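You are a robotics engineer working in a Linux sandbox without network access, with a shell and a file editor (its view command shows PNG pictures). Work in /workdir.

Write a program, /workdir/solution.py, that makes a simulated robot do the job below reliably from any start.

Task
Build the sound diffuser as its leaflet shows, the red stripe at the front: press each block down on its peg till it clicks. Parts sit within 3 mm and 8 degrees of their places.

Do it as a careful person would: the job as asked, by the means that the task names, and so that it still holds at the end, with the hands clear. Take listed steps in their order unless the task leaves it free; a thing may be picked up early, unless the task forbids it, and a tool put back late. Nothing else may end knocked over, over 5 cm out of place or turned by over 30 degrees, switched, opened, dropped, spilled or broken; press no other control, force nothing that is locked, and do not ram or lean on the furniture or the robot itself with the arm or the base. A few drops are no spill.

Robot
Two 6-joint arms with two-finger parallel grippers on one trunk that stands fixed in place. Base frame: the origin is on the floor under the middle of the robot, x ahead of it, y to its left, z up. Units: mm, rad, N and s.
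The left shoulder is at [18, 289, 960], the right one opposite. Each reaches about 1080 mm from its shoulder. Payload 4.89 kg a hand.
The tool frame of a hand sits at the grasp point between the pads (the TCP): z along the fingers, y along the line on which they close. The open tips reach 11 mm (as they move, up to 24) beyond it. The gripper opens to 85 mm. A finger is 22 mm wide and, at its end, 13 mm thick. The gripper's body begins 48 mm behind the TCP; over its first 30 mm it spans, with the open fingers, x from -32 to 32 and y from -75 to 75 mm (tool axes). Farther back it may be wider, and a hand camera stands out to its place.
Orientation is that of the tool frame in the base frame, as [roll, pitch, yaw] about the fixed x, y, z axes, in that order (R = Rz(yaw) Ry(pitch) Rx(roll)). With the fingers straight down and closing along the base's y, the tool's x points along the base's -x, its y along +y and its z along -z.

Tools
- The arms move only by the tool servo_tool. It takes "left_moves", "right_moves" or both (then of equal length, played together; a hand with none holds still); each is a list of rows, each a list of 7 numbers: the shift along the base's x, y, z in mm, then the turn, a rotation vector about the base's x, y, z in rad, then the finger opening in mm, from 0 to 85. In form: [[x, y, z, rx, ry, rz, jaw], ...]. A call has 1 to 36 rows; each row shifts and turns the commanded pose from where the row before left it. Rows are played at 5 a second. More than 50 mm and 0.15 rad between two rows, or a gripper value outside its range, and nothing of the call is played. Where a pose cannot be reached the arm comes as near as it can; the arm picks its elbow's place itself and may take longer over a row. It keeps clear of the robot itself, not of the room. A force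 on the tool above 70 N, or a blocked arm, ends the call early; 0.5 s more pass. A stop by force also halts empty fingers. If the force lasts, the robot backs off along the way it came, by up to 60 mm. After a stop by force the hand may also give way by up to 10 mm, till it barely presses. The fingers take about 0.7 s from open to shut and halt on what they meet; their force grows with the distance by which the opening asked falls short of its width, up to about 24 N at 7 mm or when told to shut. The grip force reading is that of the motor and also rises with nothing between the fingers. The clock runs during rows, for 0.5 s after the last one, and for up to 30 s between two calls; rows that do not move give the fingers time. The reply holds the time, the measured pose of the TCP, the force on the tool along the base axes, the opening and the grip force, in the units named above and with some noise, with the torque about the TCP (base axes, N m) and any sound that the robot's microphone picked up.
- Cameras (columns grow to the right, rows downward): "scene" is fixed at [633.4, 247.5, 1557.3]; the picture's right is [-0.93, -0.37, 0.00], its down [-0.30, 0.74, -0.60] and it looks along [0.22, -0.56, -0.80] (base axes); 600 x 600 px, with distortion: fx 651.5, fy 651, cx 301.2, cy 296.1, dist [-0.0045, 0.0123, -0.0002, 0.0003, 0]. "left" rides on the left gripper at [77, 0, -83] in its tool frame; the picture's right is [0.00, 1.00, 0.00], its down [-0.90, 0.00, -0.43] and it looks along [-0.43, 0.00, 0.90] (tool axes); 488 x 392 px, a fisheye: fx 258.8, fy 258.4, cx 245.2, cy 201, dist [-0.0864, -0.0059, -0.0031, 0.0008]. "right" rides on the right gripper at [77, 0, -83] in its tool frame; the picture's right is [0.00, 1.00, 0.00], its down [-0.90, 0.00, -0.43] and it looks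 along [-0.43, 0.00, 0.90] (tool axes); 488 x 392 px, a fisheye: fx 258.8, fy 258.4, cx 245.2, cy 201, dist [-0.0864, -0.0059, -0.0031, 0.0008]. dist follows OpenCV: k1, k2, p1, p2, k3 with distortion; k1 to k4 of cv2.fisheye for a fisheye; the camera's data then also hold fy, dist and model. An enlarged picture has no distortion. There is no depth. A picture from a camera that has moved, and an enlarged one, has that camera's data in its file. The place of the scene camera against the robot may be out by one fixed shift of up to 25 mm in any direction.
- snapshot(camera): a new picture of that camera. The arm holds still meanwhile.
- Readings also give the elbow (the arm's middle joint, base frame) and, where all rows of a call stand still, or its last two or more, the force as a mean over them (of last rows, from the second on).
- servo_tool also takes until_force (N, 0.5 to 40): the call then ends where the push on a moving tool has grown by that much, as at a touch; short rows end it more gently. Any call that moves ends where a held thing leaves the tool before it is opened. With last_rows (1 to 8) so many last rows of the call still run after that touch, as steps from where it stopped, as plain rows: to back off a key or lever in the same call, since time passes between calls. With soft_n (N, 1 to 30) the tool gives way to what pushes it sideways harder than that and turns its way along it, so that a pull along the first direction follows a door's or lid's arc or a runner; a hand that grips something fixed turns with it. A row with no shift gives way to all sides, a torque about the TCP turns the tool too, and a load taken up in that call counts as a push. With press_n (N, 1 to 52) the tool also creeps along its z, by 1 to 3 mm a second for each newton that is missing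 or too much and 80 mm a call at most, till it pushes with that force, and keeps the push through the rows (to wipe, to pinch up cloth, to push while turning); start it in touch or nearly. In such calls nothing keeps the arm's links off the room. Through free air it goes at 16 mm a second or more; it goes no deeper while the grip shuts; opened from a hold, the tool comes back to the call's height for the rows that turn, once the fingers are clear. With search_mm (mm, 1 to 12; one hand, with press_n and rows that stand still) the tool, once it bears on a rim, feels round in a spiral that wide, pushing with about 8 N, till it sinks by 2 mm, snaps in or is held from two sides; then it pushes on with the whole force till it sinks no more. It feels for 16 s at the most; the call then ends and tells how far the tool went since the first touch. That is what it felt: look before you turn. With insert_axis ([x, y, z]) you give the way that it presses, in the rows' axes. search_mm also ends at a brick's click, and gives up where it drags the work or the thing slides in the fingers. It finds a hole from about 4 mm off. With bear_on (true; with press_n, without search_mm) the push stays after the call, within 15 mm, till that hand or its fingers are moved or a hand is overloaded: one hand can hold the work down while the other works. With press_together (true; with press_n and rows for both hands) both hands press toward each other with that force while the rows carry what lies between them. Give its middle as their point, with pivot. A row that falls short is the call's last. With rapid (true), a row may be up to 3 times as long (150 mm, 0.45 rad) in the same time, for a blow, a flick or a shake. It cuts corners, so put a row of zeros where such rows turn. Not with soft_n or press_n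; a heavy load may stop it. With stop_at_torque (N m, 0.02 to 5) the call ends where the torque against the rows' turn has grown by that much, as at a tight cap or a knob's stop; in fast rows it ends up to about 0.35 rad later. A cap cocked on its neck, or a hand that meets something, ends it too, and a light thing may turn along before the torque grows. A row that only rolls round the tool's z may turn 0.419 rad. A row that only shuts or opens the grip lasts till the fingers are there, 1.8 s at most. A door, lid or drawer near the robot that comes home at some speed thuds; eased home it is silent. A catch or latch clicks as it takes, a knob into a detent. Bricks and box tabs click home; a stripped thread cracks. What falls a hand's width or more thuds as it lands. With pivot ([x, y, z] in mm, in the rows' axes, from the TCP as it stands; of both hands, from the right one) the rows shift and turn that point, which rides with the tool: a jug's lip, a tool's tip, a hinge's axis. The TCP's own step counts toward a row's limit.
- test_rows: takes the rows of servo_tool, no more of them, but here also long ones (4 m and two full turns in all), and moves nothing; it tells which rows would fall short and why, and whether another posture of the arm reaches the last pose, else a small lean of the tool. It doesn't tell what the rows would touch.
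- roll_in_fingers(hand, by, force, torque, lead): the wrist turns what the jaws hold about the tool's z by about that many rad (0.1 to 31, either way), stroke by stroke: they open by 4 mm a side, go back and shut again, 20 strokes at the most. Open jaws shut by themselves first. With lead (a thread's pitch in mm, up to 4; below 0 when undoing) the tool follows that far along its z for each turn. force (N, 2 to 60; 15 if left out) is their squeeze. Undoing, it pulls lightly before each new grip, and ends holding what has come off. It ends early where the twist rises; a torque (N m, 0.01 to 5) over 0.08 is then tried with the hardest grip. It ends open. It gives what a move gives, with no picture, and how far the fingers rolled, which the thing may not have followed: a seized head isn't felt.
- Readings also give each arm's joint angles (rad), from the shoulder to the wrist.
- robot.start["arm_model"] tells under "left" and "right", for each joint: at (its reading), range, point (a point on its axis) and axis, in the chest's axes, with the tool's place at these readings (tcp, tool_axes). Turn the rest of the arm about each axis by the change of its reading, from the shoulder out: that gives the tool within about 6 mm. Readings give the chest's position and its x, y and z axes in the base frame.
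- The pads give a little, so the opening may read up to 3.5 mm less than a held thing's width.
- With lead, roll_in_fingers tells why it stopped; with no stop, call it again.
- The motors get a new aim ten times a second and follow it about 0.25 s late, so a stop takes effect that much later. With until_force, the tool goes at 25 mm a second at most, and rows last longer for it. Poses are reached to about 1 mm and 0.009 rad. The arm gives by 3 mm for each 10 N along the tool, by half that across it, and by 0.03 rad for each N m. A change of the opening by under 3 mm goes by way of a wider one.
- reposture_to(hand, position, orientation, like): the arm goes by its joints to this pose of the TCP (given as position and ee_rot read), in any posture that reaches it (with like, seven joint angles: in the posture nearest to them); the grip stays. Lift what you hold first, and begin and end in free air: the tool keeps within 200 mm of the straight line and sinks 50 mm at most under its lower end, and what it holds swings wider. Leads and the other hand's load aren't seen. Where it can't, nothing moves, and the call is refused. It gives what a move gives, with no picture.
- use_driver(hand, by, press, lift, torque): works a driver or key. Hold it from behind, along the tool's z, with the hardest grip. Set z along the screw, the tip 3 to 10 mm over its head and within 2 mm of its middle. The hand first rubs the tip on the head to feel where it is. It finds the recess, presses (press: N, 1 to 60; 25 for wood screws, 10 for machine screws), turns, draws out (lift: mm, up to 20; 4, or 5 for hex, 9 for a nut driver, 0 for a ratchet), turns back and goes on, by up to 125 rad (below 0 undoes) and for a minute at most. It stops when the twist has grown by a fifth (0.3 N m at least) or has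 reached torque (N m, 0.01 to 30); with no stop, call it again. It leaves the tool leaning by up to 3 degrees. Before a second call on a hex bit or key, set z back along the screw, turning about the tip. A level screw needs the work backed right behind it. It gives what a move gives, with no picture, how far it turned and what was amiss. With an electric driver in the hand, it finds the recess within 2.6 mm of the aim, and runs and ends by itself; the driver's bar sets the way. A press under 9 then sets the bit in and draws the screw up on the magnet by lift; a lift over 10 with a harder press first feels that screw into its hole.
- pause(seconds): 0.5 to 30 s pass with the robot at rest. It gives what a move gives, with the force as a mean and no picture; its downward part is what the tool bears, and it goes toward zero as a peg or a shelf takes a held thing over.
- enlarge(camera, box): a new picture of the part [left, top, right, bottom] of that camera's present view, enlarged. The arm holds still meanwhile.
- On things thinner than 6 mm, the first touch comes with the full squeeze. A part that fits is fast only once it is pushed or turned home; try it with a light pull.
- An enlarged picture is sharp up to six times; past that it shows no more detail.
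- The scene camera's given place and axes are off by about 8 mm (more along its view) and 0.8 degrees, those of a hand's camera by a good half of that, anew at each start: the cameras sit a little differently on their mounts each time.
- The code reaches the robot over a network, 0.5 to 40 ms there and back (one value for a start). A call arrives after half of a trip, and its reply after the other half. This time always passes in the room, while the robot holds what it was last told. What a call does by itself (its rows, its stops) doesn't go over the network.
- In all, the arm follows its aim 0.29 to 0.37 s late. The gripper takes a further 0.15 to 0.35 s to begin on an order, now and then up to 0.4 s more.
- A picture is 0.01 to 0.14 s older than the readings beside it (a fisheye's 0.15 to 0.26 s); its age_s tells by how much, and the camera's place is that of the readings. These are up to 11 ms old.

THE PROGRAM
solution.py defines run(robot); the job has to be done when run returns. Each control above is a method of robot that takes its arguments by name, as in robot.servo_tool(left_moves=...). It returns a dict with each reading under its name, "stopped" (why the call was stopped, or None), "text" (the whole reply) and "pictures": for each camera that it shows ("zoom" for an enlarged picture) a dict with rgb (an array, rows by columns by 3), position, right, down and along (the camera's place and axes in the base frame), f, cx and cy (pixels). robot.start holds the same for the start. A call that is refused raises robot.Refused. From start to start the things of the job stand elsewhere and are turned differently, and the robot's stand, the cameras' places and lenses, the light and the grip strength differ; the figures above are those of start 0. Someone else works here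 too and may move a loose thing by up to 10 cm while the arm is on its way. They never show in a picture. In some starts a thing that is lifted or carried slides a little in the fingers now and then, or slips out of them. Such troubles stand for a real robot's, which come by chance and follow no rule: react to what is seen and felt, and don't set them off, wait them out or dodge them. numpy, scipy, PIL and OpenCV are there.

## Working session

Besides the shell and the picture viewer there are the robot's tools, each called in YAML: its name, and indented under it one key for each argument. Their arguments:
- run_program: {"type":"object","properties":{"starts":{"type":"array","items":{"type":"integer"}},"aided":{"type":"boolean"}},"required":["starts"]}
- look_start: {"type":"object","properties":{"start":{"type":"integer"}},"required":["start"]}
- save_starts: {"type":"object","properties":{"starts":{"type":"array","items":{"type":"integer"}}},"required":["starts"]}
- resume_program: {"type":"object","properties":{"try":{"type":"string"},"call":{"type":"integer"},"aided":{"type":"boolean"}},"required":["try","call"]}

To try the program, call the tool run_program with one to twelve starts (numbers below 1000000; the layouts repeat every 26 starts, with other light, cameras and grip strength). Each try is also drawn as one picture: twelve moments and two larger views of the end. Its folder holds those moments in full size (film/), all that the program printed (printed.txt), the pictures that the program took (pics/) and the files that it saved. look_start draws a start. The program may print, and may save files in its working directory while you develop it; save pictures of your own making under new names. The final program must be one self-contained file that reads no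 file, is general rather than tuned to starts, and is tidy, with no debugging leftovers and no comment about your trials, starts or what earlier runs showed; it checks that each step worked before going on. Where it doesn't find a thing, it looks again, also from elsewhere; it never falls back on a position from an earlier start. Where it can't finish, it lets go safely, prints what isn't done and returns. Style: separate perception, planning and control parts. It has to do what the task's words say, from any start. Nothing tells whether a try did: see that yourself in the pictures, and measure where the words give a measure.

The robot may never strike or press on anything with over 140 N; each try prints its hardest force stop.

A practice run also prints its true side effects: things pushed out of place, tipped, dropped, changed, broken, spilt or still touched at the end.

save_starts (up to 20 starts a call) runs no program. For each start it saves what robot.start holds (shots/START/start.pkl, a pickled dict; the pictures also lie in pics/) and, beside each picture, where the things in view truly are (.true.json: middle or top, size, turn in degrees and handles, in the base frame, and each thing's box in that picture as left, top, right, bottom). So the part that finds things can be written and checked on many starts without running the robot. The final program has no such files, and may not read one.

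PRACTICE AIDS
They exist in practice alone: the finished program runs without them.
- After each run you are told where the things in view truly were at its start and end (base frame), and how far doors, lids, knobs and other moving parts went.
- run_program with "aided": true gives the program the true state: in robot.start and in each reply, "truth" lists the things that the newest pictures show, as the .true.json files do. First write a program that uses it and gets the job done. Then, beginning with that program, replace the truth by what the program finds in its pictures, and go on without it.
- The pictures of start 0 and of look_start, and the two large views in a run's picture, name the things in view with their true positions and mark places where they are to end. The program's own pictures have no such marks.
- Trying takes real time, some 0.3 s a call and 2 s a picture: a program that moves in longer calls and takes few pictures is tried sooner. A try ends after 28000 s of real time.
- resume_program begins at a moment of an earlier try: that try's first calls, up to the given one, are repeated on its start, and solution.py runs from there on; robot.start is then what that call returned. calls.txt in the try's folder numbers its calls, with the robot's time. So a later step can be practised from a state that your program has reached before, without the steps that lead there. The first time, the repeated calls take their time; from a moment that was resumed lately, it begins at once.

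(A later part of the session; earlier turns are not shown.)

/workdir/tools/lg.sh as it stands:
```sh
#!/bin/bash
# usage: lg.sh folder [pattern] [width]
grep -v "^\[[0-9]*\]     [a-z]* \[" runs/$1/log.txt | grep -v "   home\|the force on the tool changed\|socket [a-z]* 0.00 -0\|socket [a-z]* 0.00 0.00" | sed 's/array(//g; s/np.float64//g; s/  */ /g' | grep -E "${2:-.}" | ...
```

run_program:
  starts: [4,7,12,13,16,18,20,24]

```text
start 4: the program ran to its end; ended at 696 s after 382 calls; force stops 0; side effects: none; picture: runs/029_start4/film.png
truly, at the start (base frame, mm): grey diffuser board middle [968.0, -262.0, 756.0], turned -87.0 degrees; cream diffuser block middle [714.0, -100.0, 755.0], turned 38.0 degrees; cream diffuser block middle [799.0, -462.0, 755.0], turned -102.0 degrees; cream diffuser block middle [713.0, 12.0, 755.0], turned -93.0 degrees; orange diffuser block middle [733.0, -389.0, 767.0], turned -58.0 degrees; orange diffuser block middle [831.0, -137.0, 767.0], turned -86.0 degrees; orange diffuser block middle [883.0, -472.0, 767.0], turned 7.0 degrees; teal diffuser block middle [822.0, -26.0, 780.0], turned -108.0 degrees; teal diffuser block middle [750.0, -318.0, 780.0], turned -105.0 degrees; teal diffuser block middle [818.0, -203.0, 780.0], turned -54.0 degrees; brown diffuser block middle [825.0, -342.0, 792.0], turned -48.0 degrees; brown diffuser block middle [1011.0, -87.0, 792.0], turned -75.0 degrees; brown diffuser block middle [947.0, -435.0, 792.0], turned -89.0 degrees; address label middle [792.0, 125.0, 815.0], turned -90.0 degrees; label feeder middle [836.0, 125.0, 777.0], turned -90.0 degrees; teal mailer right front ear middle [719.0, 341.0, 741.0], turned to -0.0 degrees (shut 90.0, open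 0.0)
truly, at the end (base frame, mm): grey diffuser board middle [969.0, -262.0, 756.0], turned -87.0 degrees; cream diffuser block middle [932.0, -202.0, 773.0], turned 3.0 degrees; cream diffuser block middle [976.0, -282.0, 773.0], turned -87.0 degrees; cream diffuser block middle [1015.0, -240.0, 773.0], turned -87.0 degrees; orange diffuser block middle [972.0, -201.0, 786.0], turned -87.0 degrees; orange diffuser block middle [1018.0, -321.0, 786.0], turned -178.0 degrees; orange diffuser block middle [935.0, -284.0, 786.0], turned 3.0 degrees; teal diffuser block middle [933.0, -243.0, 798.0], turned -88.0 degrees; teal diffuser block middle [978.0, -323.0, 798.0], turned -88.0 degrees; teal diffuser block middle [1013.0, -199.0, 798.0], turned -88.0 degrees; brown diffuser block middle [974.0, -241.0, 811.0], turned 3.0 degrees; brown diffuser block middle [1017.0, -280.0, 811.0], turned -87.0 degrees; brown diffuser block middle [937.0, -325.0, 811.0], turned -88.0 degrees; diffuser leaflet middle [1187.0, -296.0, 873.0], turned -92.0 degrees; teal mailer front wall middle [718.0, 450.0, 741.0], turned to 0.0 degrees (shut 90.0, open 0.0); teal mailer right front ear middle [719.0, 341.0, 741.0], turned to -0.0 degrees (shut 90.0, open 0.0)
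truly, parts that move: teal mailer right front ear turns from 90 (shut) to 0 (open) degrees: -0 at the start, -0 to -0 on the way, -0 at the end; teal mailer front wall turns from 90 (shut) to 0 (open) degrees: 0 at the start, 0 to 0 on the way, 0 at the end; teal mailer right inner wall turns from 90 (shut) to 0 (open) degrees: 0 at the start, 0 to 0 on the way, 0 at the end
Looking again: a block slipped out of the fingers.
Done: all blocks sit on their pegs as the leaflet shows, with the red stripe at the front.

start 7: the program ran to its end; ended at 747 s after 414 calls; force stops 0; side effects: none; picture: runs/029_start7/film.png
truly, at the start (base frame, mm): grey diffuser board middle [946.0, -318.0, 756.0], turned 176.0 degrees; cream diffuser block middle [728.0, -246.0, 755.0], turned -67.0 degrees; cream diffuser block middle [729.0, -505.0, 755.0], turned -95.0 degrees; cream diffuser block middle [698.0, -142.0, 755.0], turned -124.0 degrees; orange diffuser block middle [784.0, -410.0, 767.0], turned -113.0 degrees; orange diffuser block middle [806.0, -162.0, 767.0], turned -96.0 degrees; orange diffuser block middle [810.0, -523.0, 767.0], turned 136.0 degrees; teal diffuser block middle [839.0, -80.0, 780.0], turned -87.0 degrees; teal diffuser block middle [708.0, -341.0, 780.0], turned -117.0 degrees; teal diffuser block middle [929.0, -185.0, 780.0], turned -118.0 degrees; brown diffuser block middle [1003.0, -520.0, 792.0], turned -113.0 degrees; brown diffuser block middle [929.0, -41.0, 792.0], turned -114.0 degrees; brown diffuser block middle [910.0, -477.0, 792.0], turned -174.0 degrees; address label middle [792.0, 75.0, 815.0], turned -90.0 degrees; label feeder middle [836.0, 75.0, 777.0], turned -90.0 degrees; teal mailer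 right inner wall middle [803.0, 211.0, 741.0], turned to 0.0 degrees (shut 90.0, open 0.0)
truly, at the end (base frame, mm): grey diffuser board middle [945.0, -317.0, 756.0], turned -91.0 degrees; cream diffuser block middle [992.0, -297.0, 773.0], turned -1.0 degrees; cream diffuser block middle [911.0, -255.0, 773.0], turned -91.0 degrees; cream diffuser block middle [950.0, -337.0, 773.0], turned 179.0 degrees; orange diffuser block middle [909.0, -336.0, 786.0], turned -91.0 degrees; orange diffuser block middle [990.0, -379.0, 786.0], turned 178.0 degrees; orange diffuser block middle [952.0, -256.0, 786.0], turned 179.0 degrees; teal diffuser block middle [910.0, -295.0, 798.0], turned -1.0 degrees; teal diffuser block middle [949.0, -378.0, 798.0], turned -91.0 degrees; teal diffuser block middle [993.0, -257.0, 798.0], turned 179.0 degrees; brown diffuser block middle [951.0, -296.0, 811.0], turned -91.0 degrees; brown diffuser block middle [991.0, -338.0, 811.0], turned -91.0 degrees; brown diffuser block middle [908.0, -377.0, 811.0], turned 179.0 degrees; diffuser leaflet middle [1187.0, -345.0, 873.0], turned -82.0 degrees; teal mailer front wall middle [718.0, 400.0, 741.0], turned to 0.0 degrees (shut 90.0, open 0.0)
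truly, parts that move: teal mailer right inner wall turns from 90 (shut) to 0 (open) degrees: 0 at the start, 0 to 0 on the way, 0 at the end; teal mailer front wall turns from 90 (shut) to 0 (open) degrees: 0 at the start, 0 to 0 on the way, 0 at the end
Looking again: a block slipped out of the fingers.
Done: all blocks sit on their pegs as the leaflet shows, with the red stripe at the front.

start 12: the program ran to its end; ended at 969 s after 507 calls; force stops 0; side effects: none; picture: runs/029_start12/film.png
truly, at the start (base frame, mm): grey diffuser board middle [891.0, -370.0, 756.0], turned -178.0 degrees; cream diffuser block middle [682.0, -204.0, 755.0], turned -160.0 degrees; cream diffuser block middle [641.0, -487.0, 755.0], turned -64.0 degrees; cream diffuser block middle [638.0, -128.0, 755.0], turned -64.0 degrees; orange diffuser block middle [742.0, -478.0, 767.0], turned -118.0 degrees; orange diffuser block middle [762.0, -229.0, 767.0], turned -48.0 degrees; orange diffuser block middle [780.0, -575.0, 767.0], turned -101.0 degrees; teal diffuser block middle [795.0, -104.0, 780.0], turned -61.0 degrees; teal diffuser block middle [675.0, -385.0, 780.0], turned -68.0 degrees; teal diffuser block middle [841.0, -208.0, 780.0], turned 16.0 degrees; brown diffuser block middle [920.0, -578.0, 792.0], turned -84.0 degrees; brown diffuser block middle [962.0, -202.0, 792.0], turned 165.0 degrees; brown diffuser block middle [884.0, -500.0, 792.0], turned -101.0 degrees; address label middle [742.0, 25.0, 815.0], turned -90.0 degrees; label feeder middle [786.0, 25.0, 777.0], turned -90.0 degrees; teal mailer right front ear middle [669.0, 241.0, 741.0], turned to -0.0 degrees (shut 90.0, open 0.0)
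truly, at the end (base frame, mm): grey diffuser board middle [911.0, -350.0, 756.0], turned -91.0 degrees; cream diffuser block middle [917.0, -370.0, 773.0], turned 179.0 degrees; cream diffuser block middle [958.0, -330.0, 773.0], turned 0.0 degrees; cream diffuser block middle [877.0, -288.0, 773.0], turned 0.0 degrees; orange diffuser block middle [918.0, -289.0, 786.0], turned -90.0 degrees; orange diffuser block middle [958.0, -411.0, 786.0], turned -91.0 degrees; orange diffuser block middle [876.0, -370.0, 786.0], turned -91.0 degrees; teal diffuser block middle [877.0, -329.0, 798.0], turned 180.0 degrees; teal diffuser block middle [959.0, -289.0, 798.0], turned -90.0 degrees; teal diffuser block middle [917.0, -411.0, 798.0], turned -1.0 degrees; brown diffuser block middle [918.0, -329.0, 811.0], turned -91.0 degrees; brown diffuser block middle [958.0, -370.0, 811.0], turned 180.0 degrees; brown diffuser block middle [876.0, -411.0, 811.0], turned -91.0 degrees; diffuser leaflet middle [1150.0, -350.0, 873.0], turned -91.0 degrees; teal mailer front wall middle [668.0, 350.0, 741.0], turned to 0.0 degrees (shut 90.0, open 0.0); teal mailer left front ear middle [669.0, 459.0, 741.0], turned to -0.0 degrees (shut 90.0, open 0.0)
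truly, parts that move: teal mailer right front ear turns from 90 (shut) to 0 (open) degrees: -0 at the start, -0 to -0 on the way, -0 at the end; teal mailer front wall turns from 90 (shut) to 0 (open) degrees: 0 at the start, 0 to 0 on the way, 0 at the end; teal mailer left front ear turns from 90 (shut) to 0 (open) degrees: -0 at the start, -0 to -0 on the way, -0 at the end; teal mailer right inner wall turns from 90 (shut) to 0 (open) degrees: 0 at the start, 0 to 0 on the way, 0 at the end
Looking again: a block slipped out of the fingers.
Looking again: a block slipped out of the fingers.
Looking again: a block slipped out of the fingers.
Done: all blocks sit on their pegs as the leaflet shows, with the red stripe at the front.

start 13: the program ran to its end; ended at 896 s after 509 calls; force stops 0; side effects: none; picture: runs/029_start13/film.png
truly, at the start (base frame, mm): grey diffuser board middle [822.0, -254.0, 756.0], turned -89.0 degrees; cream diffuser block middle [764.0, -106.0, 755.0], turned -109.0 degrees; cream diffuser block middle [693.0, -497.0, 755.0], turned -97.0 degrees; cream diffuser block middle [656.0, -93.0, 755.0], turned -108.0 degrees; orange diffuser block middle [660.0, -386.0, 767.0], turned -69.0 degrees; orange diffuser block middle [682.0, -209.0, 767.0], turned 161.0 degrees; orange diffuser block middle [762.0, -488.0, 767.0], turned -66.0 degrees; teal diffuser block middle [773.0, -28.0, 780.0], turned -91.0 degrees; teal diffuser block middle [764.0, -411.0, 780.0], turned 127.0 degrees; teal diffuser block middle [971.0, -187.0, 780.0], turned -71.0 degrees; brown diffuser block middle [963.0, -387.0, 792.0], turned -46.0 degrees; brown diffuser block middle [904.0, 23.0, 792.0], turned -102.0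 degrees; brown diffuser block middle [877.0, -443.0, 792.0], turned -109.0 degrees; address label middle [742.0, 125.0, 815.0], turned -90.0 degrees; label feeder middle [786.0, 125.0, 777.0], turned -90.0 degrees; teal mailer right inner wall middle [753.0, 261.0, 741.0], turned to 0.0 degrees (shut 90.0, open 0.0)
truly, at the end (base frame, mm): grey diffuser board middle [822.0, -254.0, 756.0], turned -89.0 degrees; cream diffuser block middle [785.0, -194.0, 773.0], turned -178.0 degrees; cream diffuser block middle [828.0, -274.0, 773.0], turned -89.0 degrees; cream diffuser block middle [868.0, -232.0, 773.0], turned -88.0 degrees; orange diffuser block middle [870.0, -314.0, 786.0], turned -89.0 degrees; orange diffuser block middle [787.0, -275.0, 786.0], turned -179.0 degrees; orange diffuser block middle [826.0, -193.0, 786.0], turned 2.0 degrees; teal diffuser block middle [829.0, -315.0, 798.0], turned -89.0 degrees; teal diffuser block middle [867.0, -192.0, 798.0], turned -178.0 degrees; teal diffuser block middle [786.0, -234.0, 798.0], turned 2.0 degrees; brown diffuser block middle [827.0, -233.0, 811.0], turned -88.0 degrees; brown diffuser block middle [788.0, -316.0, 811.0], turned -88.0 degrees; brown diffuser block middle [869.0, -273.0, 811.0], turned -89.0 degrees; diffuser leaflet middle [1145.0, -272.0, 873.0], turned -90.0 degrees; teal mailer front wall middle [668.0, 450.0, 741.0], turned to 0.0 degrees (shut 90.0, open 0.0); teal mailer right front ear middle [669.0, 341.0, 741.0], turned to -0.0 degrees (shut 90.0, open 0.0)
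truly, parts that move: teal mailer right inner wall turns from 90 (shut) to 0 (open) degrees: 0 at the start, 0 to 0 on the way, 0 at the end; teal mailer front wall turns from 90 (shut) to 0 (open) degrees: 0 at the start, 0 to 0 on the way, 0 at the end; teal mailer right front ear turns from 90 (shut) to 0 (open) degrees: -0 at the start, -0 to -0 on the way, -0 at the end; teal mailer left front ear turns from 90 (shut) to 0 (open) degrees: -0 at the start, -0 to -0 on the way, -0 at the end
Looking again: the hand met something on its way down.
Looking again: a block slipped out of the fingers.
Looking again: a block slipped out of the fingers.
Done: all blocks sit on their pegs as the leaflet shows, with the red stripe at the front.

start 16: the program ran to its end; ended at 613 s after 356 calls; force stops 0; side effects: none; picture: runs/029_start16/film.png
truly, at the start (base frame, mm): grey diffuser board middle [830.0, -198.0, 756.0], turned -75.0 degrees; cream diffuser block middle [663.0, -128.0, 755.0], turned -27.0 degrees; cream diffuser block middle [659.0, -428.0, 755.0], turned 164.0 degrees; cream diffuser block middle [649.0, 48.0, 755.0], turned -57.0 degrees; orange diffuser block middle [676.0, -269.0, 767.0], turned -81.0 degrees; orange diffuser block middle [765.0, -27.0, 767.0], turned -77.0 degrees; orange diffuser block middle [689.0, -355.0, 767.0], turned -110.0 degrees; teal diffuser block middle [787.0, 46.0, 780.0], turned -79.0 degrees; teal diffuser block middle [803.0, -366.0, 780.0], turned -76.0 degrees; teal diffuser block middle [893.0, -28.0, 780.0], turned -25.0 degrees; brown diffuser block middle [940.0, -434.0, 792.0], turned -90.0 degrees; brown diffuser block middle [867.0, 72.0, 792.0], turned -94.0 degrees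; brown diffuser block middle [925.0, -370.0, 792.0], turned -96.0 degrees; address label middle [742.0, 175.0, 815.0], turned -90.0 degrees; label feeder middle [786.0, 175.0, 777.0], turned -90.0 degrees; teal mailer right inner wall middle [753.0, 311.0, 741.0], turned to 0.0 degrees (shut 90.0, open 0.0)
truly, at the end (base frame, mm): grey diffuser board middle [831.0, -198.0, 756.0], turned -89.0 degrees; cream diffuser block middle [877.0, -177.0, 773.0], turned 1.0 degrees; cream diffuser block middle [794.0, -138.0, 773.0], turned 92.0 degrees; cream diffuser block middle [837.0, -219.0, 773.0], turned -89.0 degrees; orange diffuser block middle [879.0, -258.0, 786.0], turned -89.0 degrees; orange diffuser block middle [835.0, -137.0, 786.0], turned -178.0 degrees; orange diffuser block middle [796.0, -220.0, 786.0], turned -88.0 degrees; teal diffuser block middle [838.0, -260.0, 798.0], turned -89.0 degrees; teal diffuser block middle [876.0, -136.0, 798.0], turned -88.0 degrees; teal diffuser block middle [795.0, -179.0, 798.0], turned 91.0 degrees; brown diffuser block middle [878.0, -218.0, 811.0], turned -89.0 degrees; brown diffuser block middle [836.0, -178.0, 811.0], turned -89.0 degrees; brown diffuser block middle [797.0, -261.0, 811.0], turned 1.0 degrees; diffuser leaflet middle [1100.0, -187.0, 873.0], turned -96.0 degrees; teal mailer right front ear middle [669.0, 391.0, 741.0], turned to -0.0 degrees (shut 90.0, open 0.0); address label middle [742.0, 175.0, 815.0], turned -90.0 degrees
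truly, parts that move: teal mailer right inner wall turns from 90 (shut) to 0 (open) degrees: 0 at the start, 0 to 0 on the way, 0 at the end; teal mailer right front ear turns from 90 (shut) to 0 (open) degrees: -0 at the start, -0 to -0 on the way, -0 at the end; teal mailer front wall turns from 90 (shut) to 0 (open) degrees: 0 at the start, 0 to 0 on the way, 0 at the end
Looking again: the board met something as it was turned.
Done: all blocks sit on their pegs as the leaflet shows, with the red stripe at the front.

start 18: the program ran to its end; ended at 929 s after 497 calls; force stops 0; side effects: none; picture: runs/029_start18/film.png
truly, at the start (base frame, mm): grey diffuser board middle [759.0, -193.0, 756.0], turned -86.0 degrees; cream diffuser block middle [628.0, -60.0, 755.0], turned -84.0 degrees; cream diffuser block middle [655.0, -394.0, 755.0], turned -121.0 degrees; cream diffuser block middle [648.0, 20.0, 755.0], turned -67.0 degrees; orange diffuser block middle [629.0, -282.0, 767.0], turned -81.0 degrees; orange diffuser block middle [786.0, -41.0, 767.0], turned -86.0 degrees; orange diffuser block middle [805.0, -445.0, 767.0], turned -112.0 degrees; teal diffuser block middle [801.0, 36.0, 780.0], turned -116.0 degrees; teal diffuser block middle [805.0, -355.0, 780.0], turned -102.0 degrees; teal diffuser block middle [867.0, -47.0, 780.0], turned -110.0 degrees; brown diffuser block middle [912.0, -428.0, 792.0], turned -91.0 degrees; brown diffuser block middle [869.0, 34.0, 792.0], turned -78.0 degrees; brown diffuser block middle [905.0, -272.0, 792.0], turned -66.0 degrees; address label middle [742.0, 175.0, 815.0], turned -90.0 degrees; label feeder middle [786.0, 175.0, 777.0], turned -90.0 degrees
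truly, at the end (base frame, mm): grey diffuser board middle [760.0, -195.0, 756.0], turned -90.0 degrees; cream diffuser block middle [807.0, -175.0, 773.0], turned -89.0 degrees; cream diffuser block middle [725.0, -134.0, 773.0], turned -90.0 degrees; cream diffuser block middle [766.0, -216.0, 773.0], turned -90.0 degrees; orange diffuser block middle [807.0, -257.0, 786.0], turned 0.0 degrees; orange diffuser block middle [766.0, -134.0, 786.0], turned -89.0 degrees; orange diffuser block middle [725.0, -216.0, 786.0], turned -90.0 degrees; teal diffuser block middle [807.0, -134.0, 798.0], turned -89.0 degrees; teal diffuser block middle [766.0, -257.0, 798.0], turned -90.0 degrees; teal diffuser block middle [725.0, -175.0, 798.0], turned -90.0 degrees; brown diffuser block middle [725.0, -257.0, 811.0], turned -90.0 degrees; brown diffuser block middle [766.0, -175.0, 811.0], turned -90.0 degrees; brown diffuser block middle [807.0, -216.0, 811.0], turned -90.0 degrees; diffuser leaflet middle [1113.0, -222.0, 873.0], turned -99.0 degrees; address label middle [742.0, 175.0, 815.0], turned -90.0 degrees; teal mailer right front ear middle [669.0, 391.0, 741.0], turned to -0.0 degrees (shut 90.0, open 0.0)
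truly, parts that move: teal mailer right front ear turns from 90 (shut) to 0 (open) degrees: -0 at the start, -0 to -0 on the way, -0 at the end; teal mailer front wall turns from 90 (shut) to 0 (open) degrees: 0 at the start, 0 to 0 on the way, 0 at the end; teal mailer right inner wall turns from 90 (shut) to 0 (open) degrees: 0 at the start, 0 to 0 on the way, 0 at the end
Looking again: a block slipped out of the fingers.
Looking again: a block slipped out of the fingers.
Done: all blocks sit on their pegs as the leaflet shows, with the red stripe at the front.

start 20: the program ran to its end; ended at 852 s after 465 calls; force stops 0; side effects: none; picture: runs/029_start20/film.png
truly, at the start (base frame, mm): grey diffuser board middle [720.0, -333.0, 756.0], turned 179.0 degrees; cream diffuser block middle [651.0, -134.0, 755.0], turned -164.0 degrees; cream diffuser block middle [662.0, -541.0, 755.0], turned -74.0 degrees; cream diffuser block middle [701.0, -43.0, 755.0], turned -56.0 degrees; orange diffuser block middle [677.0, -463.0, 767.0], turned -89.0 degrees; orange diffuser block middle [889.0, -137.0, 767.0], turned -78.0 degrees; orange diffuser block middle [838.0, -538.0, 767.0], turned -86.0 degrees; teal diffuser block middle [780.0, -61.0, 780.0], turned 139.0 degrees; teal diffuser block middle [857.0, -372.0, 780.0], turned -86.0 degrees; teal diffuser block middle [890.0, -264.0, 780.0], turned -114.0 degrees; brown diffuser block middle [940.0, -535.0, 792.0], turned 15.0 degrees; brown diffuser block middle [894.0, -45.0, 792.0], turned -108.0 degrees; brown diffuser block middle [856.0, -474.0, 792.0], turned -78.0 degrees; address label middle [742.0, 75.0, 815.0], turned -90.0 degrees; label feeder middle [786.0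, 75.0, 777.0], turned -90.0 degrees; teal mailer right inner wall middle [753.0, 211.0, 741.0], turned to 0.0 degrees (shut 90.0, open 0.0)
truly, at the end (base frame, mm): grey diffuser board middle [712.0, -312.0, 756.0], turned -90.0 degrees; cream diffuser block middle [759.0, -291.0, 773.0], turned -180.0 degrees; cream diffuser block middle [677.0, -251.0, 773.0], turned 0.0 degrees; cream diffuser block middle [718.0, -332.0, 773.0], turned -90.0 degrees; orange diffuser block middle [718.0, -251.0, 786.0], turned -89.0 degrees; orange diffuser block middle [677.0, -333.0, 786.0], turned 0.0 degrees; orange diffuser block middle [759.0, -373.0, 786.0], turned 0.0 degrees; teal diffuser block middle [677.0, -292.0, 798.0], turned 0.0 degrees; teal diffuser block middle [759.0, -251.0, 798.0], turned -89.0 degrees; teal diffuser block middle [718.0, -373.0, 798.0], turned 90.0 degrees; brown diffuser block middle [759.0, -332.0, 811.0], turned 0.0 degrees; brown diffuser block middle [678.0, -373.0, 811.0], turned -90.0 degrees; brown diffuser block middle [718.0, -292.0, 811.0], turned -90.0 degrees; diffuser leaflet middle [1111.0, -324.0, 873.0], turned -82.0 degrees; teal mailer front wall middle [668.0, 400.0, 741.0], turned to 0.0 degrees (shut 90.0, open 0.0); address label middle [742.0, 75.0, 815.0], turned -90.0 degrees
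truly, parts that move: teal mailer right inner wall turns from 90 (shut) to 0 (open) degrees: 0 at the start, 0 to 0 on the way, 0 at the end; teal mailer front wall turns from 90 (shut) to 0 (open) degrees: 0 at the start, 0 to 0 on the way, 0 at the end; teal mailer right front ear turns from 90 (shut) to 0 (open) degrees: -0 at the start, -0 to -0 on the way, -0 at the end; teal mailer left front ear turns from 90 (shut) to 0 (open) degrees: -0 at the start, -0 to -0 on the way, -0 at the end
Looking again: the board met something as it was turned.
Looking again: a block slipped out of the fingers.
Looking again: a block slipped out of the fingers.
Done: all blocks sit on their pegs as the leaflet shows, with the red stripe at the front.

start 24: the program ran to its end; ended at 1076 s after 568 calls; force stops 0; side effects: none; picture: runs/029_start24/film.png
truly, at the start (base frame, mm): grey diffuser board middle [931.0, -257.0, 756.0], turned 101.0 degrees; cream diffuser block middle [702.0, -129.0, 755.0], turned -121.0 degrees; cream diffuser block middle [685.0, -486.0, 755.0], turned -72.0 degrees; cream diffuser block middle [777.0, -94.0, 755.0], turned -113.0 degrees; orange diffuser block middle [735.0, -394.0, 767.0], turned -71.0 degrees; orange diffuser block middle [775.0, -215.0, 767.0], turned -6.0 degrees; orange diffuser block middle [837.0, -482.0, 767.0], turned -170.0 degrees; teal diffuser block middle [911.0, 3.0, 780.0], turned -61.0 degrees; teal diffuser block middle [742.0, -322.0, 780.0], turned -20.0 degrees; teal diffuser block middle [816.0, -22.0, 780.0], turned -76.0 degrees; brown diffuser block middle [908.0, -493.0, 792.0], turned -105.0 degrees; brown diffuser block middle [1013.0, -52.0, 792.0], turned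 -68.0 degrees; brown diffuser block middle [899.0, -427.0, 792.0], turned -102.0 degrees; address label middle [792.0, 125.0, 815.0], turned -90.0 degrees; label feeder middle [836.0, 125.0, 777.0], turned -90.0 degrees; teal mailer right inner wall middle [803.0, 261.0, 741.0], turned to 0.0 degrees (shut 90.0, open 0.0)
truly, at the end (base frame, mm): grey diffuser board middle [935.0, -258.0, 756.0], turned -92.0 degrees; cream diffuser block middle [941.0, -278.0, 773.0], turned -92.0 degrees; cream diffuser block middle [903.0, -195.0, 773.0], turned -92.0 degrees; cream diffuser block middle [983.0, -239.0, 773.0], turned 178.0 degrees; orange diffuser block middle [943.0, -197.0, 786.0], turned -92.0 degrees; orange diffuser block middle [900.0, -277.0, 786.0], turned -2.0 degrees; orange diffuser block middle [980.0, -320.0, 786.0], turned 178.0 degrees; teal diffuser block middle [984.0, -198.0, 798.0], turned -92.0 degrees; teal diffuser block middle [939.0, -319.0, 798.0], turned -2.0 degrees; teal diffuser block middle [901.0, -236.0, 798.0], turned -1.0 degrees; brown diffuser block middle [942.0, -237.0, 811.0], turned -92.0 degrees; brown diffuser block middle [981.0, -279.0, 811.0], turned -92.0 degrees; brown diffuser block middle [899.0, -318.0, 811.0], turned 178.0 degrees; diffuser leaflet middle [1184.0, -246.0, 873.0], turned -97.0 degrees; address label middle [792.0, 125.0, 815.0], turned -90.0 degrees; label feeder middle [836.0, 125.0, 777.0], turned -90.0 degrees
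truly, parts that move: teal mailer right inner wall turns from 90 (shut) to 0 (open) degrees: 0 at the start, 0 to 0 on the way, 0 at the end; teal mailer front wall turns from 90 (shut) to 0 (open) degrees: 0 at the start, 0 to 0 on the way, 0 at the end
Looking again: a block slipped out of the fingers.
Looking again: a block slipped out of the fingers.
Looking again: a block slipped out of the fingers.
Done: all blocks sit on their pegs as the leaflet shows, with the red stripe at the front.
```

```bash
cd /workdir && for s in 16 20; do echo == $s; grep -B14 -A3 "TROUBLE the board met" runs/029_start$s/log.txt | sed 's/array(//g; s/np.float64//g; s/  */ /g' | grep -v "socket\|^\[[0-9]*\] [a-z]* \[.*M(" | cut -c1-230; tools/lg.sh 029_start$s "stock|turn" 170 | head -8; done; echo == 13;  grep -B9 -A1 "TROUBLE the hand met" runs/029_start13/log.txt | sed 's/array(//g; s/np.float64//g; s/  */ /g' | cut -c1-200; tools/lg.sh 029_start13 "stock" 170 | head -3; grep -c "dragged" runs/029*/log.txt; grep "real" runs/029*/log.txt
```

```text
== 16
[21] stock 12 0 [ 830.66 -197.86 758.01] []
[21] found 12 [785.72 175.6 777.51] [ 990.39 -302.31 740.01] True
[24] others []
[24] home [-0.96 -0.91 0. ] [ 2.05 -1.53 2.07]
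[26] home [-0.66 0.09 -0.36] [ 2.05 -1.53 3.07]
[27] home [-0.66 0.09 -0.36] [ 2.05 -1.53 3.07]
[29] turn 6 tilt 0.01 [-0.1 5.26 23.19] -15 [ 0.25 -0.36 0.36] 53.0
[30] stopped stopped in row 4 (right hand): the force on the tool changed by as much as was asked; the commanded pose now l [-1.4 -1.1 2.9]
[30] turned False [-1.4 -1.1 2.9] [-0.23, -0.09, -0.4] [-0.94 1.53 0.76] [ 2.24 -6.83 185.91] 53.0
[33] TROUBLE the board met something as it was turned
[46] relocate M(0.91 0.88 2135)
[21] stock 12 0 [ 830.66 -197.86 758.01] []
[29] turn 6 tilt 0.01 [-0.1 5.26 23.19] -15 [ 0.25 -0.36 0.36] 53.0
[30] turned False [-1.4 -1.1 2.9] [-0.23, -0.09, -0.4] [-0.94 1.53 0.76] [ 2.24 -6.83 185.91] 53.0
[33] TROUBLE the board met something as it was turned
[46] stock 12 0 [ 830.38 -196.41 758.01] []
[54] turn 5 tilt 0.00 [ 0.41 5.63 22.69] -11 [ 0.14 -0.04 1.85] 52.8
[55] turned True [-0.23 -1.08 0.79] [-0.21, 0.08, 0.05] [-0.7 0.69 0.16] [-0.4 -2. 2.85] 52.8
== 20
[21] stock 12 0 [ 719.71 -332.75 758.89] []
[21] found 12 [784.9 75.99 778.39] [1030.25 -461.05 740.89] True
[24] others []
[24] home [-0.51 -0.13 0. ] [ 1.02 1.58 -1.31]
[26] home [-1.01 -1.43 0.12] [ 1.02 1.58 -1.31]
[27] home [ 0.19 0.47 -0.88] [-0.13 -7.59 7.69]
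[29] turn 34 tilt 0.01 [ 0.29 6.28 21.71] 91 [-0.77 0.06 1.72] 52.9
[30] stopped stopped in row 3 (right hand): the force on the tool changed by as much as was asked; the commanded pose now l [-1.1 0.8 2.1]
[30] turned False [-1.1 0.8 2.1] [0.17, 0.09, 0.05] [ 2.23 -33.67 -0.32] [ 2.81 -2.84 -1581.63] 52.9
[33] TROUBLE the board met something as it was turned
[46] relocate M(0.92 0.88 1454)
[21] stock 12 0 [ 719.71 -332.75 758.89] []
[29] turn 34 tilt 0.01 [ 0.29 6.28 21.71] 91 [-0.77 0.06 1.72] 52.9
[30] turned False [-1.1 0.8 2.1] [0.17, 0.09, 0.05] [ 2.23 -33.67 -0.32] [ 2.81 -2.84 -1581.63] 52.9
[33] TROUBLE the board met something as it was turned
[46] stock 12 0 [ 717.78 -330.54 758.89] []
[54] turn 32 tilt 0.01 [-0.3 6.04 21.11] 90 [-0.29 0.1 0.28] 52.7
[55] turned True [-0.21 0.08 -0.22] [0.01, 0.0, -0.02] [ 3.1 -1.93 -0.22] [3.59 0.01 0.9 ] 52.7
[104] stock 11 1 [ 711.22 -312.49 758.89] []
== 13
[135] peg True [-0.48 -0.63 5.98] [ 3.84 -0.07 -0.55] [2.02 1.45 0.11]
[136] heard snap
[136] stopped stopped in row 12 (right hand): the force on the tool changed by as much as was asked; the commanded pose now [-0.8 -0.6 1.8]
[136] press [-0.48 -0.43 0.88] [-0.8 -0.6 1.8]
[142] take orange [ 762.19 -488.16 767.32] [ 0.52 -0.59 0. ] M(1.00 1.00 94)
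[142] others [M(0.96 0.92 146), M(0.99 0.92 174)]
[142] move tilt 0.00 58.0 (1, 0)
[142] home [-0.81 0.64 0. ] [ 3.02 3.07 17.71]
[144] stopped stopped in row 17 (right hand): the force on the tool changed by as much as was asked; the commanded pose now [-0.9 0. 0.5]
[144] TROUBLE the hand met something on its way down
[158] relocate M(0.93 0.93 3512)
[21] stock 12 0 [ 822.21 -253.29 757.82] []
[158] stock 7 5 [ 821.28 -254.05 757.82] []
[301] stock 2 10 [ 821.56 -253.89 757.82] [('brown', [1009.84, -396.8 , 759.82]), [ 0.37, -0.93, -0. ]))]
runs/029_start12/log.txt:0
runs/029_start13/log.txt:0
runs/029_start16/log.txt:0
runs/029_start18/log.txt:0
runs/029_start20/log.txt:0
runs/029_start24/log.txt:1
runs/029_start4/log.txt:0
runs/029_start7/log.txt:0
runs/029_start12/log.txt:[507] real 1380 cpu 192
runs/029_start13/log.txt:[509] real 1270 cpu 115
runs/029_start16/log.txt:[356] real 894 cpu 75
runs/029_start18/log.txt:[497] real 1350 cpu 160
runs/029_start20/log.txt:[465] real 1188 cpu 115
runs/029_start24/log.txt:[568] real 1511 cpu 160
runs/029_start4/log.txt:[382] real 1035 cpu 107
runs/029_start7/log.txt:[414] real 1056 cpu 92
```

```bash
cd /workdir && ls src tools exp && grep -n "slide_board" -n src/*.py && grep -n "FORCE" src/10*.py src/70_build.py | head -40
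```

```text
exp:
base.py
col.py
e2.py
e3.py
e4.py
e5.py
e6.py
fit1.py
fit2.py
grid.py
mc_cases.pkl
mc_hard.py
mc_hard.txt
mc_make.py
mc_moved.py
mc_moved.txt
mc_run.py
mc_show.py
paints.pkl
scene_1_113.pkl
scene_1_21.pkl
scene_1_51.pkl
scene_1_82.pkl
scene_3_127.pkl
scene_3_158.pkl
scene_3_21.pkl
scene_3_96.pkl
scene_5_160.pkl
scene_5_191.pkl
scene_5_21.pkl
scene_6_114.pkl
scene_6_145.pkl
scene_6_21.pkl
scene_8_114.pkl
scene_8_21.pkl
scene_8_52.pkl
scene_8_83.pkl
scene_9_113.pkl
scene_9_21.pkl
scene_9_52.pkl
scene_9_83.pkl
sol_018.py
src_022
src_025
src_before_rewrite
t1.py
t10.py
t11.py
t12.py
t13.py
t14.py
t15.py
t16.py
t17.py
t18.py
t19.py
t2.py
t20.py
t21.py
t22.py
t23.py
t24.py
t25.py
t26.py
t27.py
t28.py
t29.py
t3.py
t30.py
t4.py
t5.py
t6.py
t7.py
t8.py
t9.py
x1.py
x2.py
x3.py
x4.py
x5.py
x6.py
x7.py
x8.py
x9.py

src:
10_head.py
20_things.py
30_robot.py
40_view.py
42_fit.py
44_find.py
50_plan.py
60_arm.py
65_scout.py
70_build.py
90_rec.py

tools:
build.sh
dev.py
final.py
lg.sh
mont.py
truth.py
src/70_build.py:206:            self.slide_board(tools)
src/70_build.py:210:    def slide_board(self, tools):
src/70_build.py:2:LIGHT_FORCE, DRAG_FORCE, GUARD_FORCE, PRESS_FORCE, FIRM_FORCE = 3.0, 7.0, 8.0, 13.0, 21.0
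src/70_build.py:42:        if not self.pilot.move([lowered, lowered.shifted(tool.p - entry.p)], 5.0, until_force=GUARD_FORCE):
src/70_build.py:67:            if not self.pilot.move(poses, 5.0, until_force=PRESS_FORCE):
src/70_build.py:91:        if poses and not pilot.move(poses, 3.0, until_force=PRESS_FORCE):
src/70_build.py:95:            free = pilot.rise(5.0 - self.height_over(seated), 1.2, until_force=PRESS_FORCE)
src/70_build.py:108:            for force in (PRESS_FORCE, FIRM_FORCE):
src/70_build.py:129:        pilot.move([tool.raised(self.height_over(tool)), tool.raised(6.0)], 5.0, until_force=GUARD_FORCE)
src/70_build.py:137:        self.pilot.rise(-depth, 1.2, settle=False, until_force=LIGHT_FORCE)
src/70_build.py:163:            self.touch(tool, FIRM_FORCE)
src/70_build.py:173:        self.touch(tool, LIGHT_FORCE)
src/70_build.py:178:        arm.follow([end], 4.0, settle=False, press_n=DRAG_FORCE, insert_axis=[0.0, 0.0, -1.0])
src/70_build.py:221:        free = self.pilot.move([tool @ offset for tool in tools[1:]], until_force=GUARD_FORCE)
```

```bash
cd /workdir && cat src/70_build.py
```

```text
LEFT_HAND_AWAY = Pose(np.array([430.0, 400.0, 1080.0]), hand_axes(0.0))
LIGHT_FORCE, DRAG_FORCE, GUARD_FORCE, PRESS_FORCE, FIRM_FORCE = 3.0, 7.0, 8.0, 13.0, 21.0
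MOST_STEPS_A_BLOCK, MOST_REPEATS, MOST_FAILED_TURNS = 40, 6, 4


class Builder:
    """Does the job step by step, and checks each step."""

    def __init__(self, robot):
        self.robot, self.arm, self.scene = robot, Arm(robot, "right"), Scene()
        self.planner = Planner(self.arm.kinematics, self.scene)
        self.pilot = Pilot(self.arm, self.planner)
        self.scout = Scout(self.pilot)
        self.origin = None  # the last block that was gripped, as it was before that
        self.in_doubt = False  # whether things may have moved since they were last seen
        self.failed_turns = 0  # how often in a row a step in turning the board has failed
        self.pops_heeded = 0
        self.finished = False

    @property
    def fast(self):
        """How many blocks are fast on their pegs, by what has been heard."""
        return self.arm.clicks - self.arm.pops

    def take(self, move):
        """Grips a loose block."""
        arm, scene = self.arm, self.scene
        arm.jaw = move.opening
        self.pilot.go(backed_off(move.start @ move.grip))
        block = self.scout.check_block(move.block, move.start)
        log("  move tilt %.2f" % np.arccos(min(1, -(move.start @ move.grip).R[2, 2])), move.opening, move.peg or (move.goal.p, move.goal.R[2, 2]))
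        self.grip(block.pose @ move.grip, BLOCK_WIDTH)
        scene.loose = scene.without(move.block).loose
        scene.load, self.origin = block.carried_by(arm.pose.inverse()), block
        self.scout.check_load()

    def grip(self, tool, width):
        """Comes down to a pose from above it and closes the fingers on what is there."""
        arm, entry, opening = self.arm, backed_off(tool), self.arm.jaw
        arm.home_in(entry.raised(self.height_over(entry)), 1)
        lowered = arm.aim.raised(-self.height_over(entry))
        if not self.pilot.move([lowered, lowered.shifted(tool.p - entry.p)], 5.0, until_force=GUARD_FORCE):
            raise Trouble("the hand met something on its way down")
        arm.home_in(tool, 2)
        arm.set_jaw(SHUT)
        if abs(arm.opening - width) > 4:
            arm.set_jaw(opening)
            raise Trouble("the fingers did not close on what they were to grip")

    def height_over(self, tool):
        return self.arm.pose.p[2] - tool.p[2]

    def seat(self, move):
        """Carries the block to its peg, clicks it on and lets go."""
        scene, on_board = self.scene, self.scene.board.pose.inverse() @ move.goal

        def seated():
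            return scene.board.pose @ on_board @ scene.load.pose.inverse()

        self.pilot.go(seated())
        self.measure(8.0)
        for _ in range(4):
            above = seated().raised(self.planner.passage(move.peg)[0][2] + 4)
            level = max(self.arm.aim.p[2], above.p[2])
            self.make_sure_of_room(seated())
            poses = [pose.raised(level - pose.p[2]) for pose in (self.arm.aim, above)] + [above]
            if not self.pilot.move(poses, 5.0, until_force=PRESS_FORCE):
                raise Trouble("the hand met something over the board")
            self.measure(5.0)
            self.make_sure_of_room(seated())
            if self.click(seated(), self.planner.passage(move.peg)):
                scene.board.built[move.peg], scene.load = scene.load.colour, None
                self.pilot.rise(-1.2, settle=False)
                return self.let_go()
        raise Trouble("a block does not click onto its peg")

    def measure(self, reach):
        self.scout.check_load()
        self.scout.check_board(reach)

    def make_sure_of_room(self, tool):
        room = self.planner.room(tool, RELEASE_OPENING, self.scene.obstacles())
        if room < 0.3 or not self.arm.kinematics.reaches(tool, -0.6):
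            raise Trouble("the block has shifted too far in the fingers")

    def thread(self, seated, passage):
        """Lowers the block between its neighbours and onto its peg; true if it went on."""
        arm, pilot, clicks = self.arm, self.pilot, self.arm.clicks
        arm.home_in(seated.shifted(passage[0]))
        poses = [arm.aim.shifted(shift - passage[0]) for shift in passage[1:]]
        if poses and not pilot.move(poses, 3.0, until_force=PRESS_FORCE):
            log("  rim", arm.pose.p - seated.p, arm.force)
            return False
        for _ in range(3):
            free = pilot.rise(5.0 - self.height_over(seated), 1.2, until_force=PRESS_FORCE)
            log("  peg", free, arm.pose.p - seated.p, turn_vector(arm.pose.R @ seated.R.T) * 1e3, arm.force)
            if self.height_over(seated) < 8.0 or arm.clicks > clicks:
                return True
            if not free:
                break
            pilot.move([arm.aim.raised(7.0), arm.aim.shifted(arm.force * [0.25, 0.25, 0.0] + UP * 7.0)], 5.0)
        return False

    def click(self, seated, passage):
        """Brings the block onto its peg and presses it down; true if it was heard to click."""
        arm, clicks = self.arm, self.arm.clicks
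        if self.thread(seated, passage):
            for force in (PRESS_FORCE, FIRM_FORCE):
                if arm.clicks == clicks:
                    self.pilot.rise(-0.5 * force - self.height_over(seated), 1.2, until_force=force)
                    log("  press", arm.pose.p - seated.p, arm.force)
        return arm.clicks > clicks

    def let_go(self, opening=RELEASE_OPENING):
        self.arm.set_jaw(opening)
        self.scene.load = None
        self.pilot.get_clear()

    def set_down(self, move):
        """Carries the block to a place on the table and leaves it there."""
        pilot, scene = self.pilot, self.scene
        pilot.go(move.goal @ scene.load.pose.inverse())
        try:
            self.scout.check_load()
        except Trouble as trouble:
            print(f"Setting it down by feel: {trouble}.")
        tool = move.goal @ scene.load.pose.inverse()
        scene.loose.append(scene.load.posed(move.goal))
        pilot.move([tool.raised(self.height_over(tool)), tool.raised(6.0)], 5.0, until_force=GUARD_FORCE)
        if self.height_over(tool) > 14:
            raise Trouble("something is in the way of setting a block down")
        self.leave(16.0)

    def leave(self, depth):
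        """Lowers the load till it rests on something, and lets go."""
        self.in_doubt = True
        self.pilot.rise(-depth, 1.2, settle=False, until_force=LIGHT_FORCE)
        log("  left", self.arm.pose.p, self.arm.force)
        self.let_go()

    def unload(self):
        """Gets the block in the hand back onto the table."""
        move = self.planner.unloading(self.origin)
        if move:
            self.set_down(move)
        else:
            self.pilot.try_to_go(self.origin.pose @ self.scene.load.pose.inverse())
            self.leave(self.pilot.held.bottom - self.scene.board.table + 10)

    def touch(self, tool, force):
        """Comes down on a block's top with the shut fingertips, till they press with this force."""
        near = tool.raised(12.0)
        if self.pilot.move([tool.raised(self.height_over(tool)), near], 5.0, until_force=force):
            self.pilot.rise(-16.0 - 0.5 * force, 1.5, until_force=force)
        log("  pushed", self.arm.pose.p - tool.p, self.arm.force)

    def press_on(self, block):
        """Presses a block down with the shut fingertips; true if that made it click."""
        tool, clicks = self.planner.fingertips_on(block), self.arm.clicks
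        if tool:
            self.arm.jaw = SHUT
            self.pilot.go(tool)
            self.touch(tool, FIRM_FORCE)
            self.pilot.get_clear()
        return self.arm.clicks > clicks

    def drag(self, move):
        """Draws a block over the table under the shut fingertips."""
        arm = self.arm
        arm.jaw = SHUT
        self.pilot.go(move.start @ move.grip)
        tool = self.scout.check_block(move.block, move.start).pose @ move.grip
        self.touch(tool, LIGHT_FORCE)
        if abs(self.height_over(tool)) > 8:
            raise Trouble("the fingertips did not meet the block's top")
        self.in_doubt = True
        end = arm.aim.shifted(move.goal.p - move.start.p)
        arm.follow([end], 4.0, settle=False, press_n=DRAG_FORCE, insert_axis=[0.0, 0.0, -1.0])
        log("  dragged", move.goal.p - move.start.p, arm.pose.p - end.p, arm.force)
        arm.aim = arm.pose
        self.pilot.get_clear()

    def make(self, move):
        self.scene.tried += [move.start @ move.grip, move.goal @ move.grip]
        if move.opening == SHUT:
            self.drag(move)
        elif move.peg:
            self.take(move)
            self.seat(move)
        else:
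            self.take(move)
            self.set_down(move)
        self.scene.tried = []

    def turn_board(self):
        """Slides the board round, or first shifts a block that is in its way; false if neither can be done."""
        planner, swivel = self.planner, self.planner.swivel()
        if not swivel or self.failed_turns == MOST_FAILED_TURNS:
            return False
        move = first_of(planner.clearing(block, swivel.swept) for block in swivel.in_way)
        tools = None if swivel.in_way else planner.stroke(swivel.path)
        self.failed_turns += 1
        if move:
            self.make(move)
        elif tools:
            self.slide_board(tools)
        self.failed_turns = 0
        return bool(move or tools)

    def slide_board(self, tools):
        """Grips two pegs in the first of these poses, and takes the board along through the others."""
        arm, scene, planned = self.arm, self.scene, self.scene.board.pose
        arm.jaw = HANDLE_OPENING
        self.pilot.go(backed_off(tools[0]))
        self.scout.check_board(8.0)
        self.scout.check_others(self.scout.look())
        tools = [scene.board.pose @ planned.inverse() @ tool for tool in tools]
        self.grip(tools[0], PITCH + PEG_WIDTH)
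        start, offset = arm.pose, tools[0].inverse() @ arm.aim
        log("turn", len(tools), "tilt %.2f" % np.arccos(min(1, -start.R[2, 2])), scene.board.pose.local(start.p), "%.0f" % np.degrees(scene.board.turn_to_front), arm.force, arm.opening)
        free = self.pilot.move([tool @ offset for tool in tools[1:]], until_force=GUARD_FORCE)
        log("  turned", free, arm.force, arm.reading["right_ft_torque"], arm.pose.p - tools[-1].p, turn_vector(arm.pose.R @ tools[-1].R.T) * 1e3, arm.opening)
        moved = arm.pose @ start.inverse() @ scene.board.pose
        scene.board = scene.board.posed(flat_pose(*moved.p[:2], planned.p[2], moved.yaw))
        self.let_go(HANDLE_OPENING)
        if not free:
            raise Trouble("the board met something as it was turned")
        self.scout.check_board(12.0)

    def add_block(self):
        """Seats the next block, or shifts one so that this can be done."""
        move = self.planner.next_move()
        if not move:
            raise Trouble(f"no {self.scene.next_colour()} block can be brought to its peg")
        self.make(move)

    def secure(self):
        """Presses on the seated blocks, the newest first, till as many are fast as are seated."""
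        self.pops_heeded = self.arm.pops
        for block in reversed(self.scene.board.blocks()):
            if self.fast < self.scene.seated:
                self.press_on(block)

    def inspect(self):
        """Makes sure that every block sits on its peg and is fast there."""
        self.scout.check_work()
        self.secure()
        if self.fast < len(PEGS):
            raise Trouble("a block has popped loose on its peg")
        self.finished = True

    def advance(self):
        """Does the step that is due."""
        if not self.scene.next_colour():
            self.inspect()
        elif self.arm.pops > self.pops_heeded:
            self.secure()
        elif not (self.scene.board.askew and self.turn_board()):
            self.add_block()

    def review(self):
        """Looks at everything anew, and presses home a block that has slid onto its own peg."""
        scene = self.scene
        if scene.load:
            self.unload()
        self.pilot.get_clear()
        self.scout.take_stock()
        for block in scene.loose:
            peg = scene.peg_under(block)
            if peg and (self.press_on(block) or self.fast > scene.seated):
                scene.board.built[peg], scene.loose = block.colour, scene.without(block).loose
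        self.in_doubt = False

    def pursue(self, step, reached):
        """Repeats a step till a goal is reached, looking again after each trouble, for as long as that gets it on."""
        steps, troubles, record = 0, [], 0
        while self.in_doubt or not reached():
            try:
                self.review() if self.in_doubt else step()
            except Trouble as trouble:
                log("TROUBLE", trouble)
                self.in_doubt = bool(self.scene.pattern)
                troubles.append(str(trouble))
                if troubles.count(str(trouble)) == MOST_REPEATS:
                    raise
                print(f"Looking again: {trouble}.")
            steps += 1
            if self.scene.seated > record:
                steps, troubles, record = 0, [], self.scene.seated
            elif steps > MOST_STEPS_A_BLOCK:
                raise Trouble("the work is getting nowhere")

    def withdraw(self):
        """Leaves whatever is in the fingers on the table, and takes the hand up."""
        with suppress(Trouble):
            if self.scene.load:
                self.unload()
        with suppress(Trouble):
            if self.scene.load:
                self.leave(self.pilot.held.bottom - self.scene.board.table + 10)
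            self.pilot.get_clear()

    def build(self):
        scene = self.scene
        try:
            Arm(self.robot, "left").follow([LEFT_HAND_AWAY], settle=False)
            self.pursue(self.scout.explore, lambda: scene.pattern)
            self.pursue(self.advance, lambda: self.finished)
            if abs(scene.board.turn_to_front) > FRONT_LIMIT:
                raise Trouble("the red stripe does not face the robot")
            print("Done: all blocks sit on their pegs as the leaflet shows, with the red stripe at the front.")
        except Trouble as trouble:
            print(f"Not done: {trouble}. {scene.seated} of {len(PEGS)} blocks are on their pegs.")
        self.withdraw()
        log("fastenings", self.fast)


def run(robot):
    Builder(robot).build()
```

```bash
cd /workdir && sed -i 's/free = self.pilot.move(\[tool @ offset for tool in tools\[1:\]\], until_force=GUARD_FORCE)/free = self.pilot.move([tool @ offset for tool in tools[1:]], until_force=PRESS_FORCE)/' src/70_build.py && python3 tools/final.py /workdir/solution.py && python3 -c "import ast;ast.parse(open('/workdir/solution.py').read())" && wc -l solution.py && md5sum solution.py && grep -n "log(\|open(\|pickle\|truth" solution.py | head
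```

```text
once only: ['__matmul__', 'run']
undefined: set()
2050 lines
2050 solution.py
19206a5f272a9deabc52ddc4a91dcccd  solution.py
594:        red, green, blue = np.log(self.rgb + 8).transpose(2, 0, 1)
```

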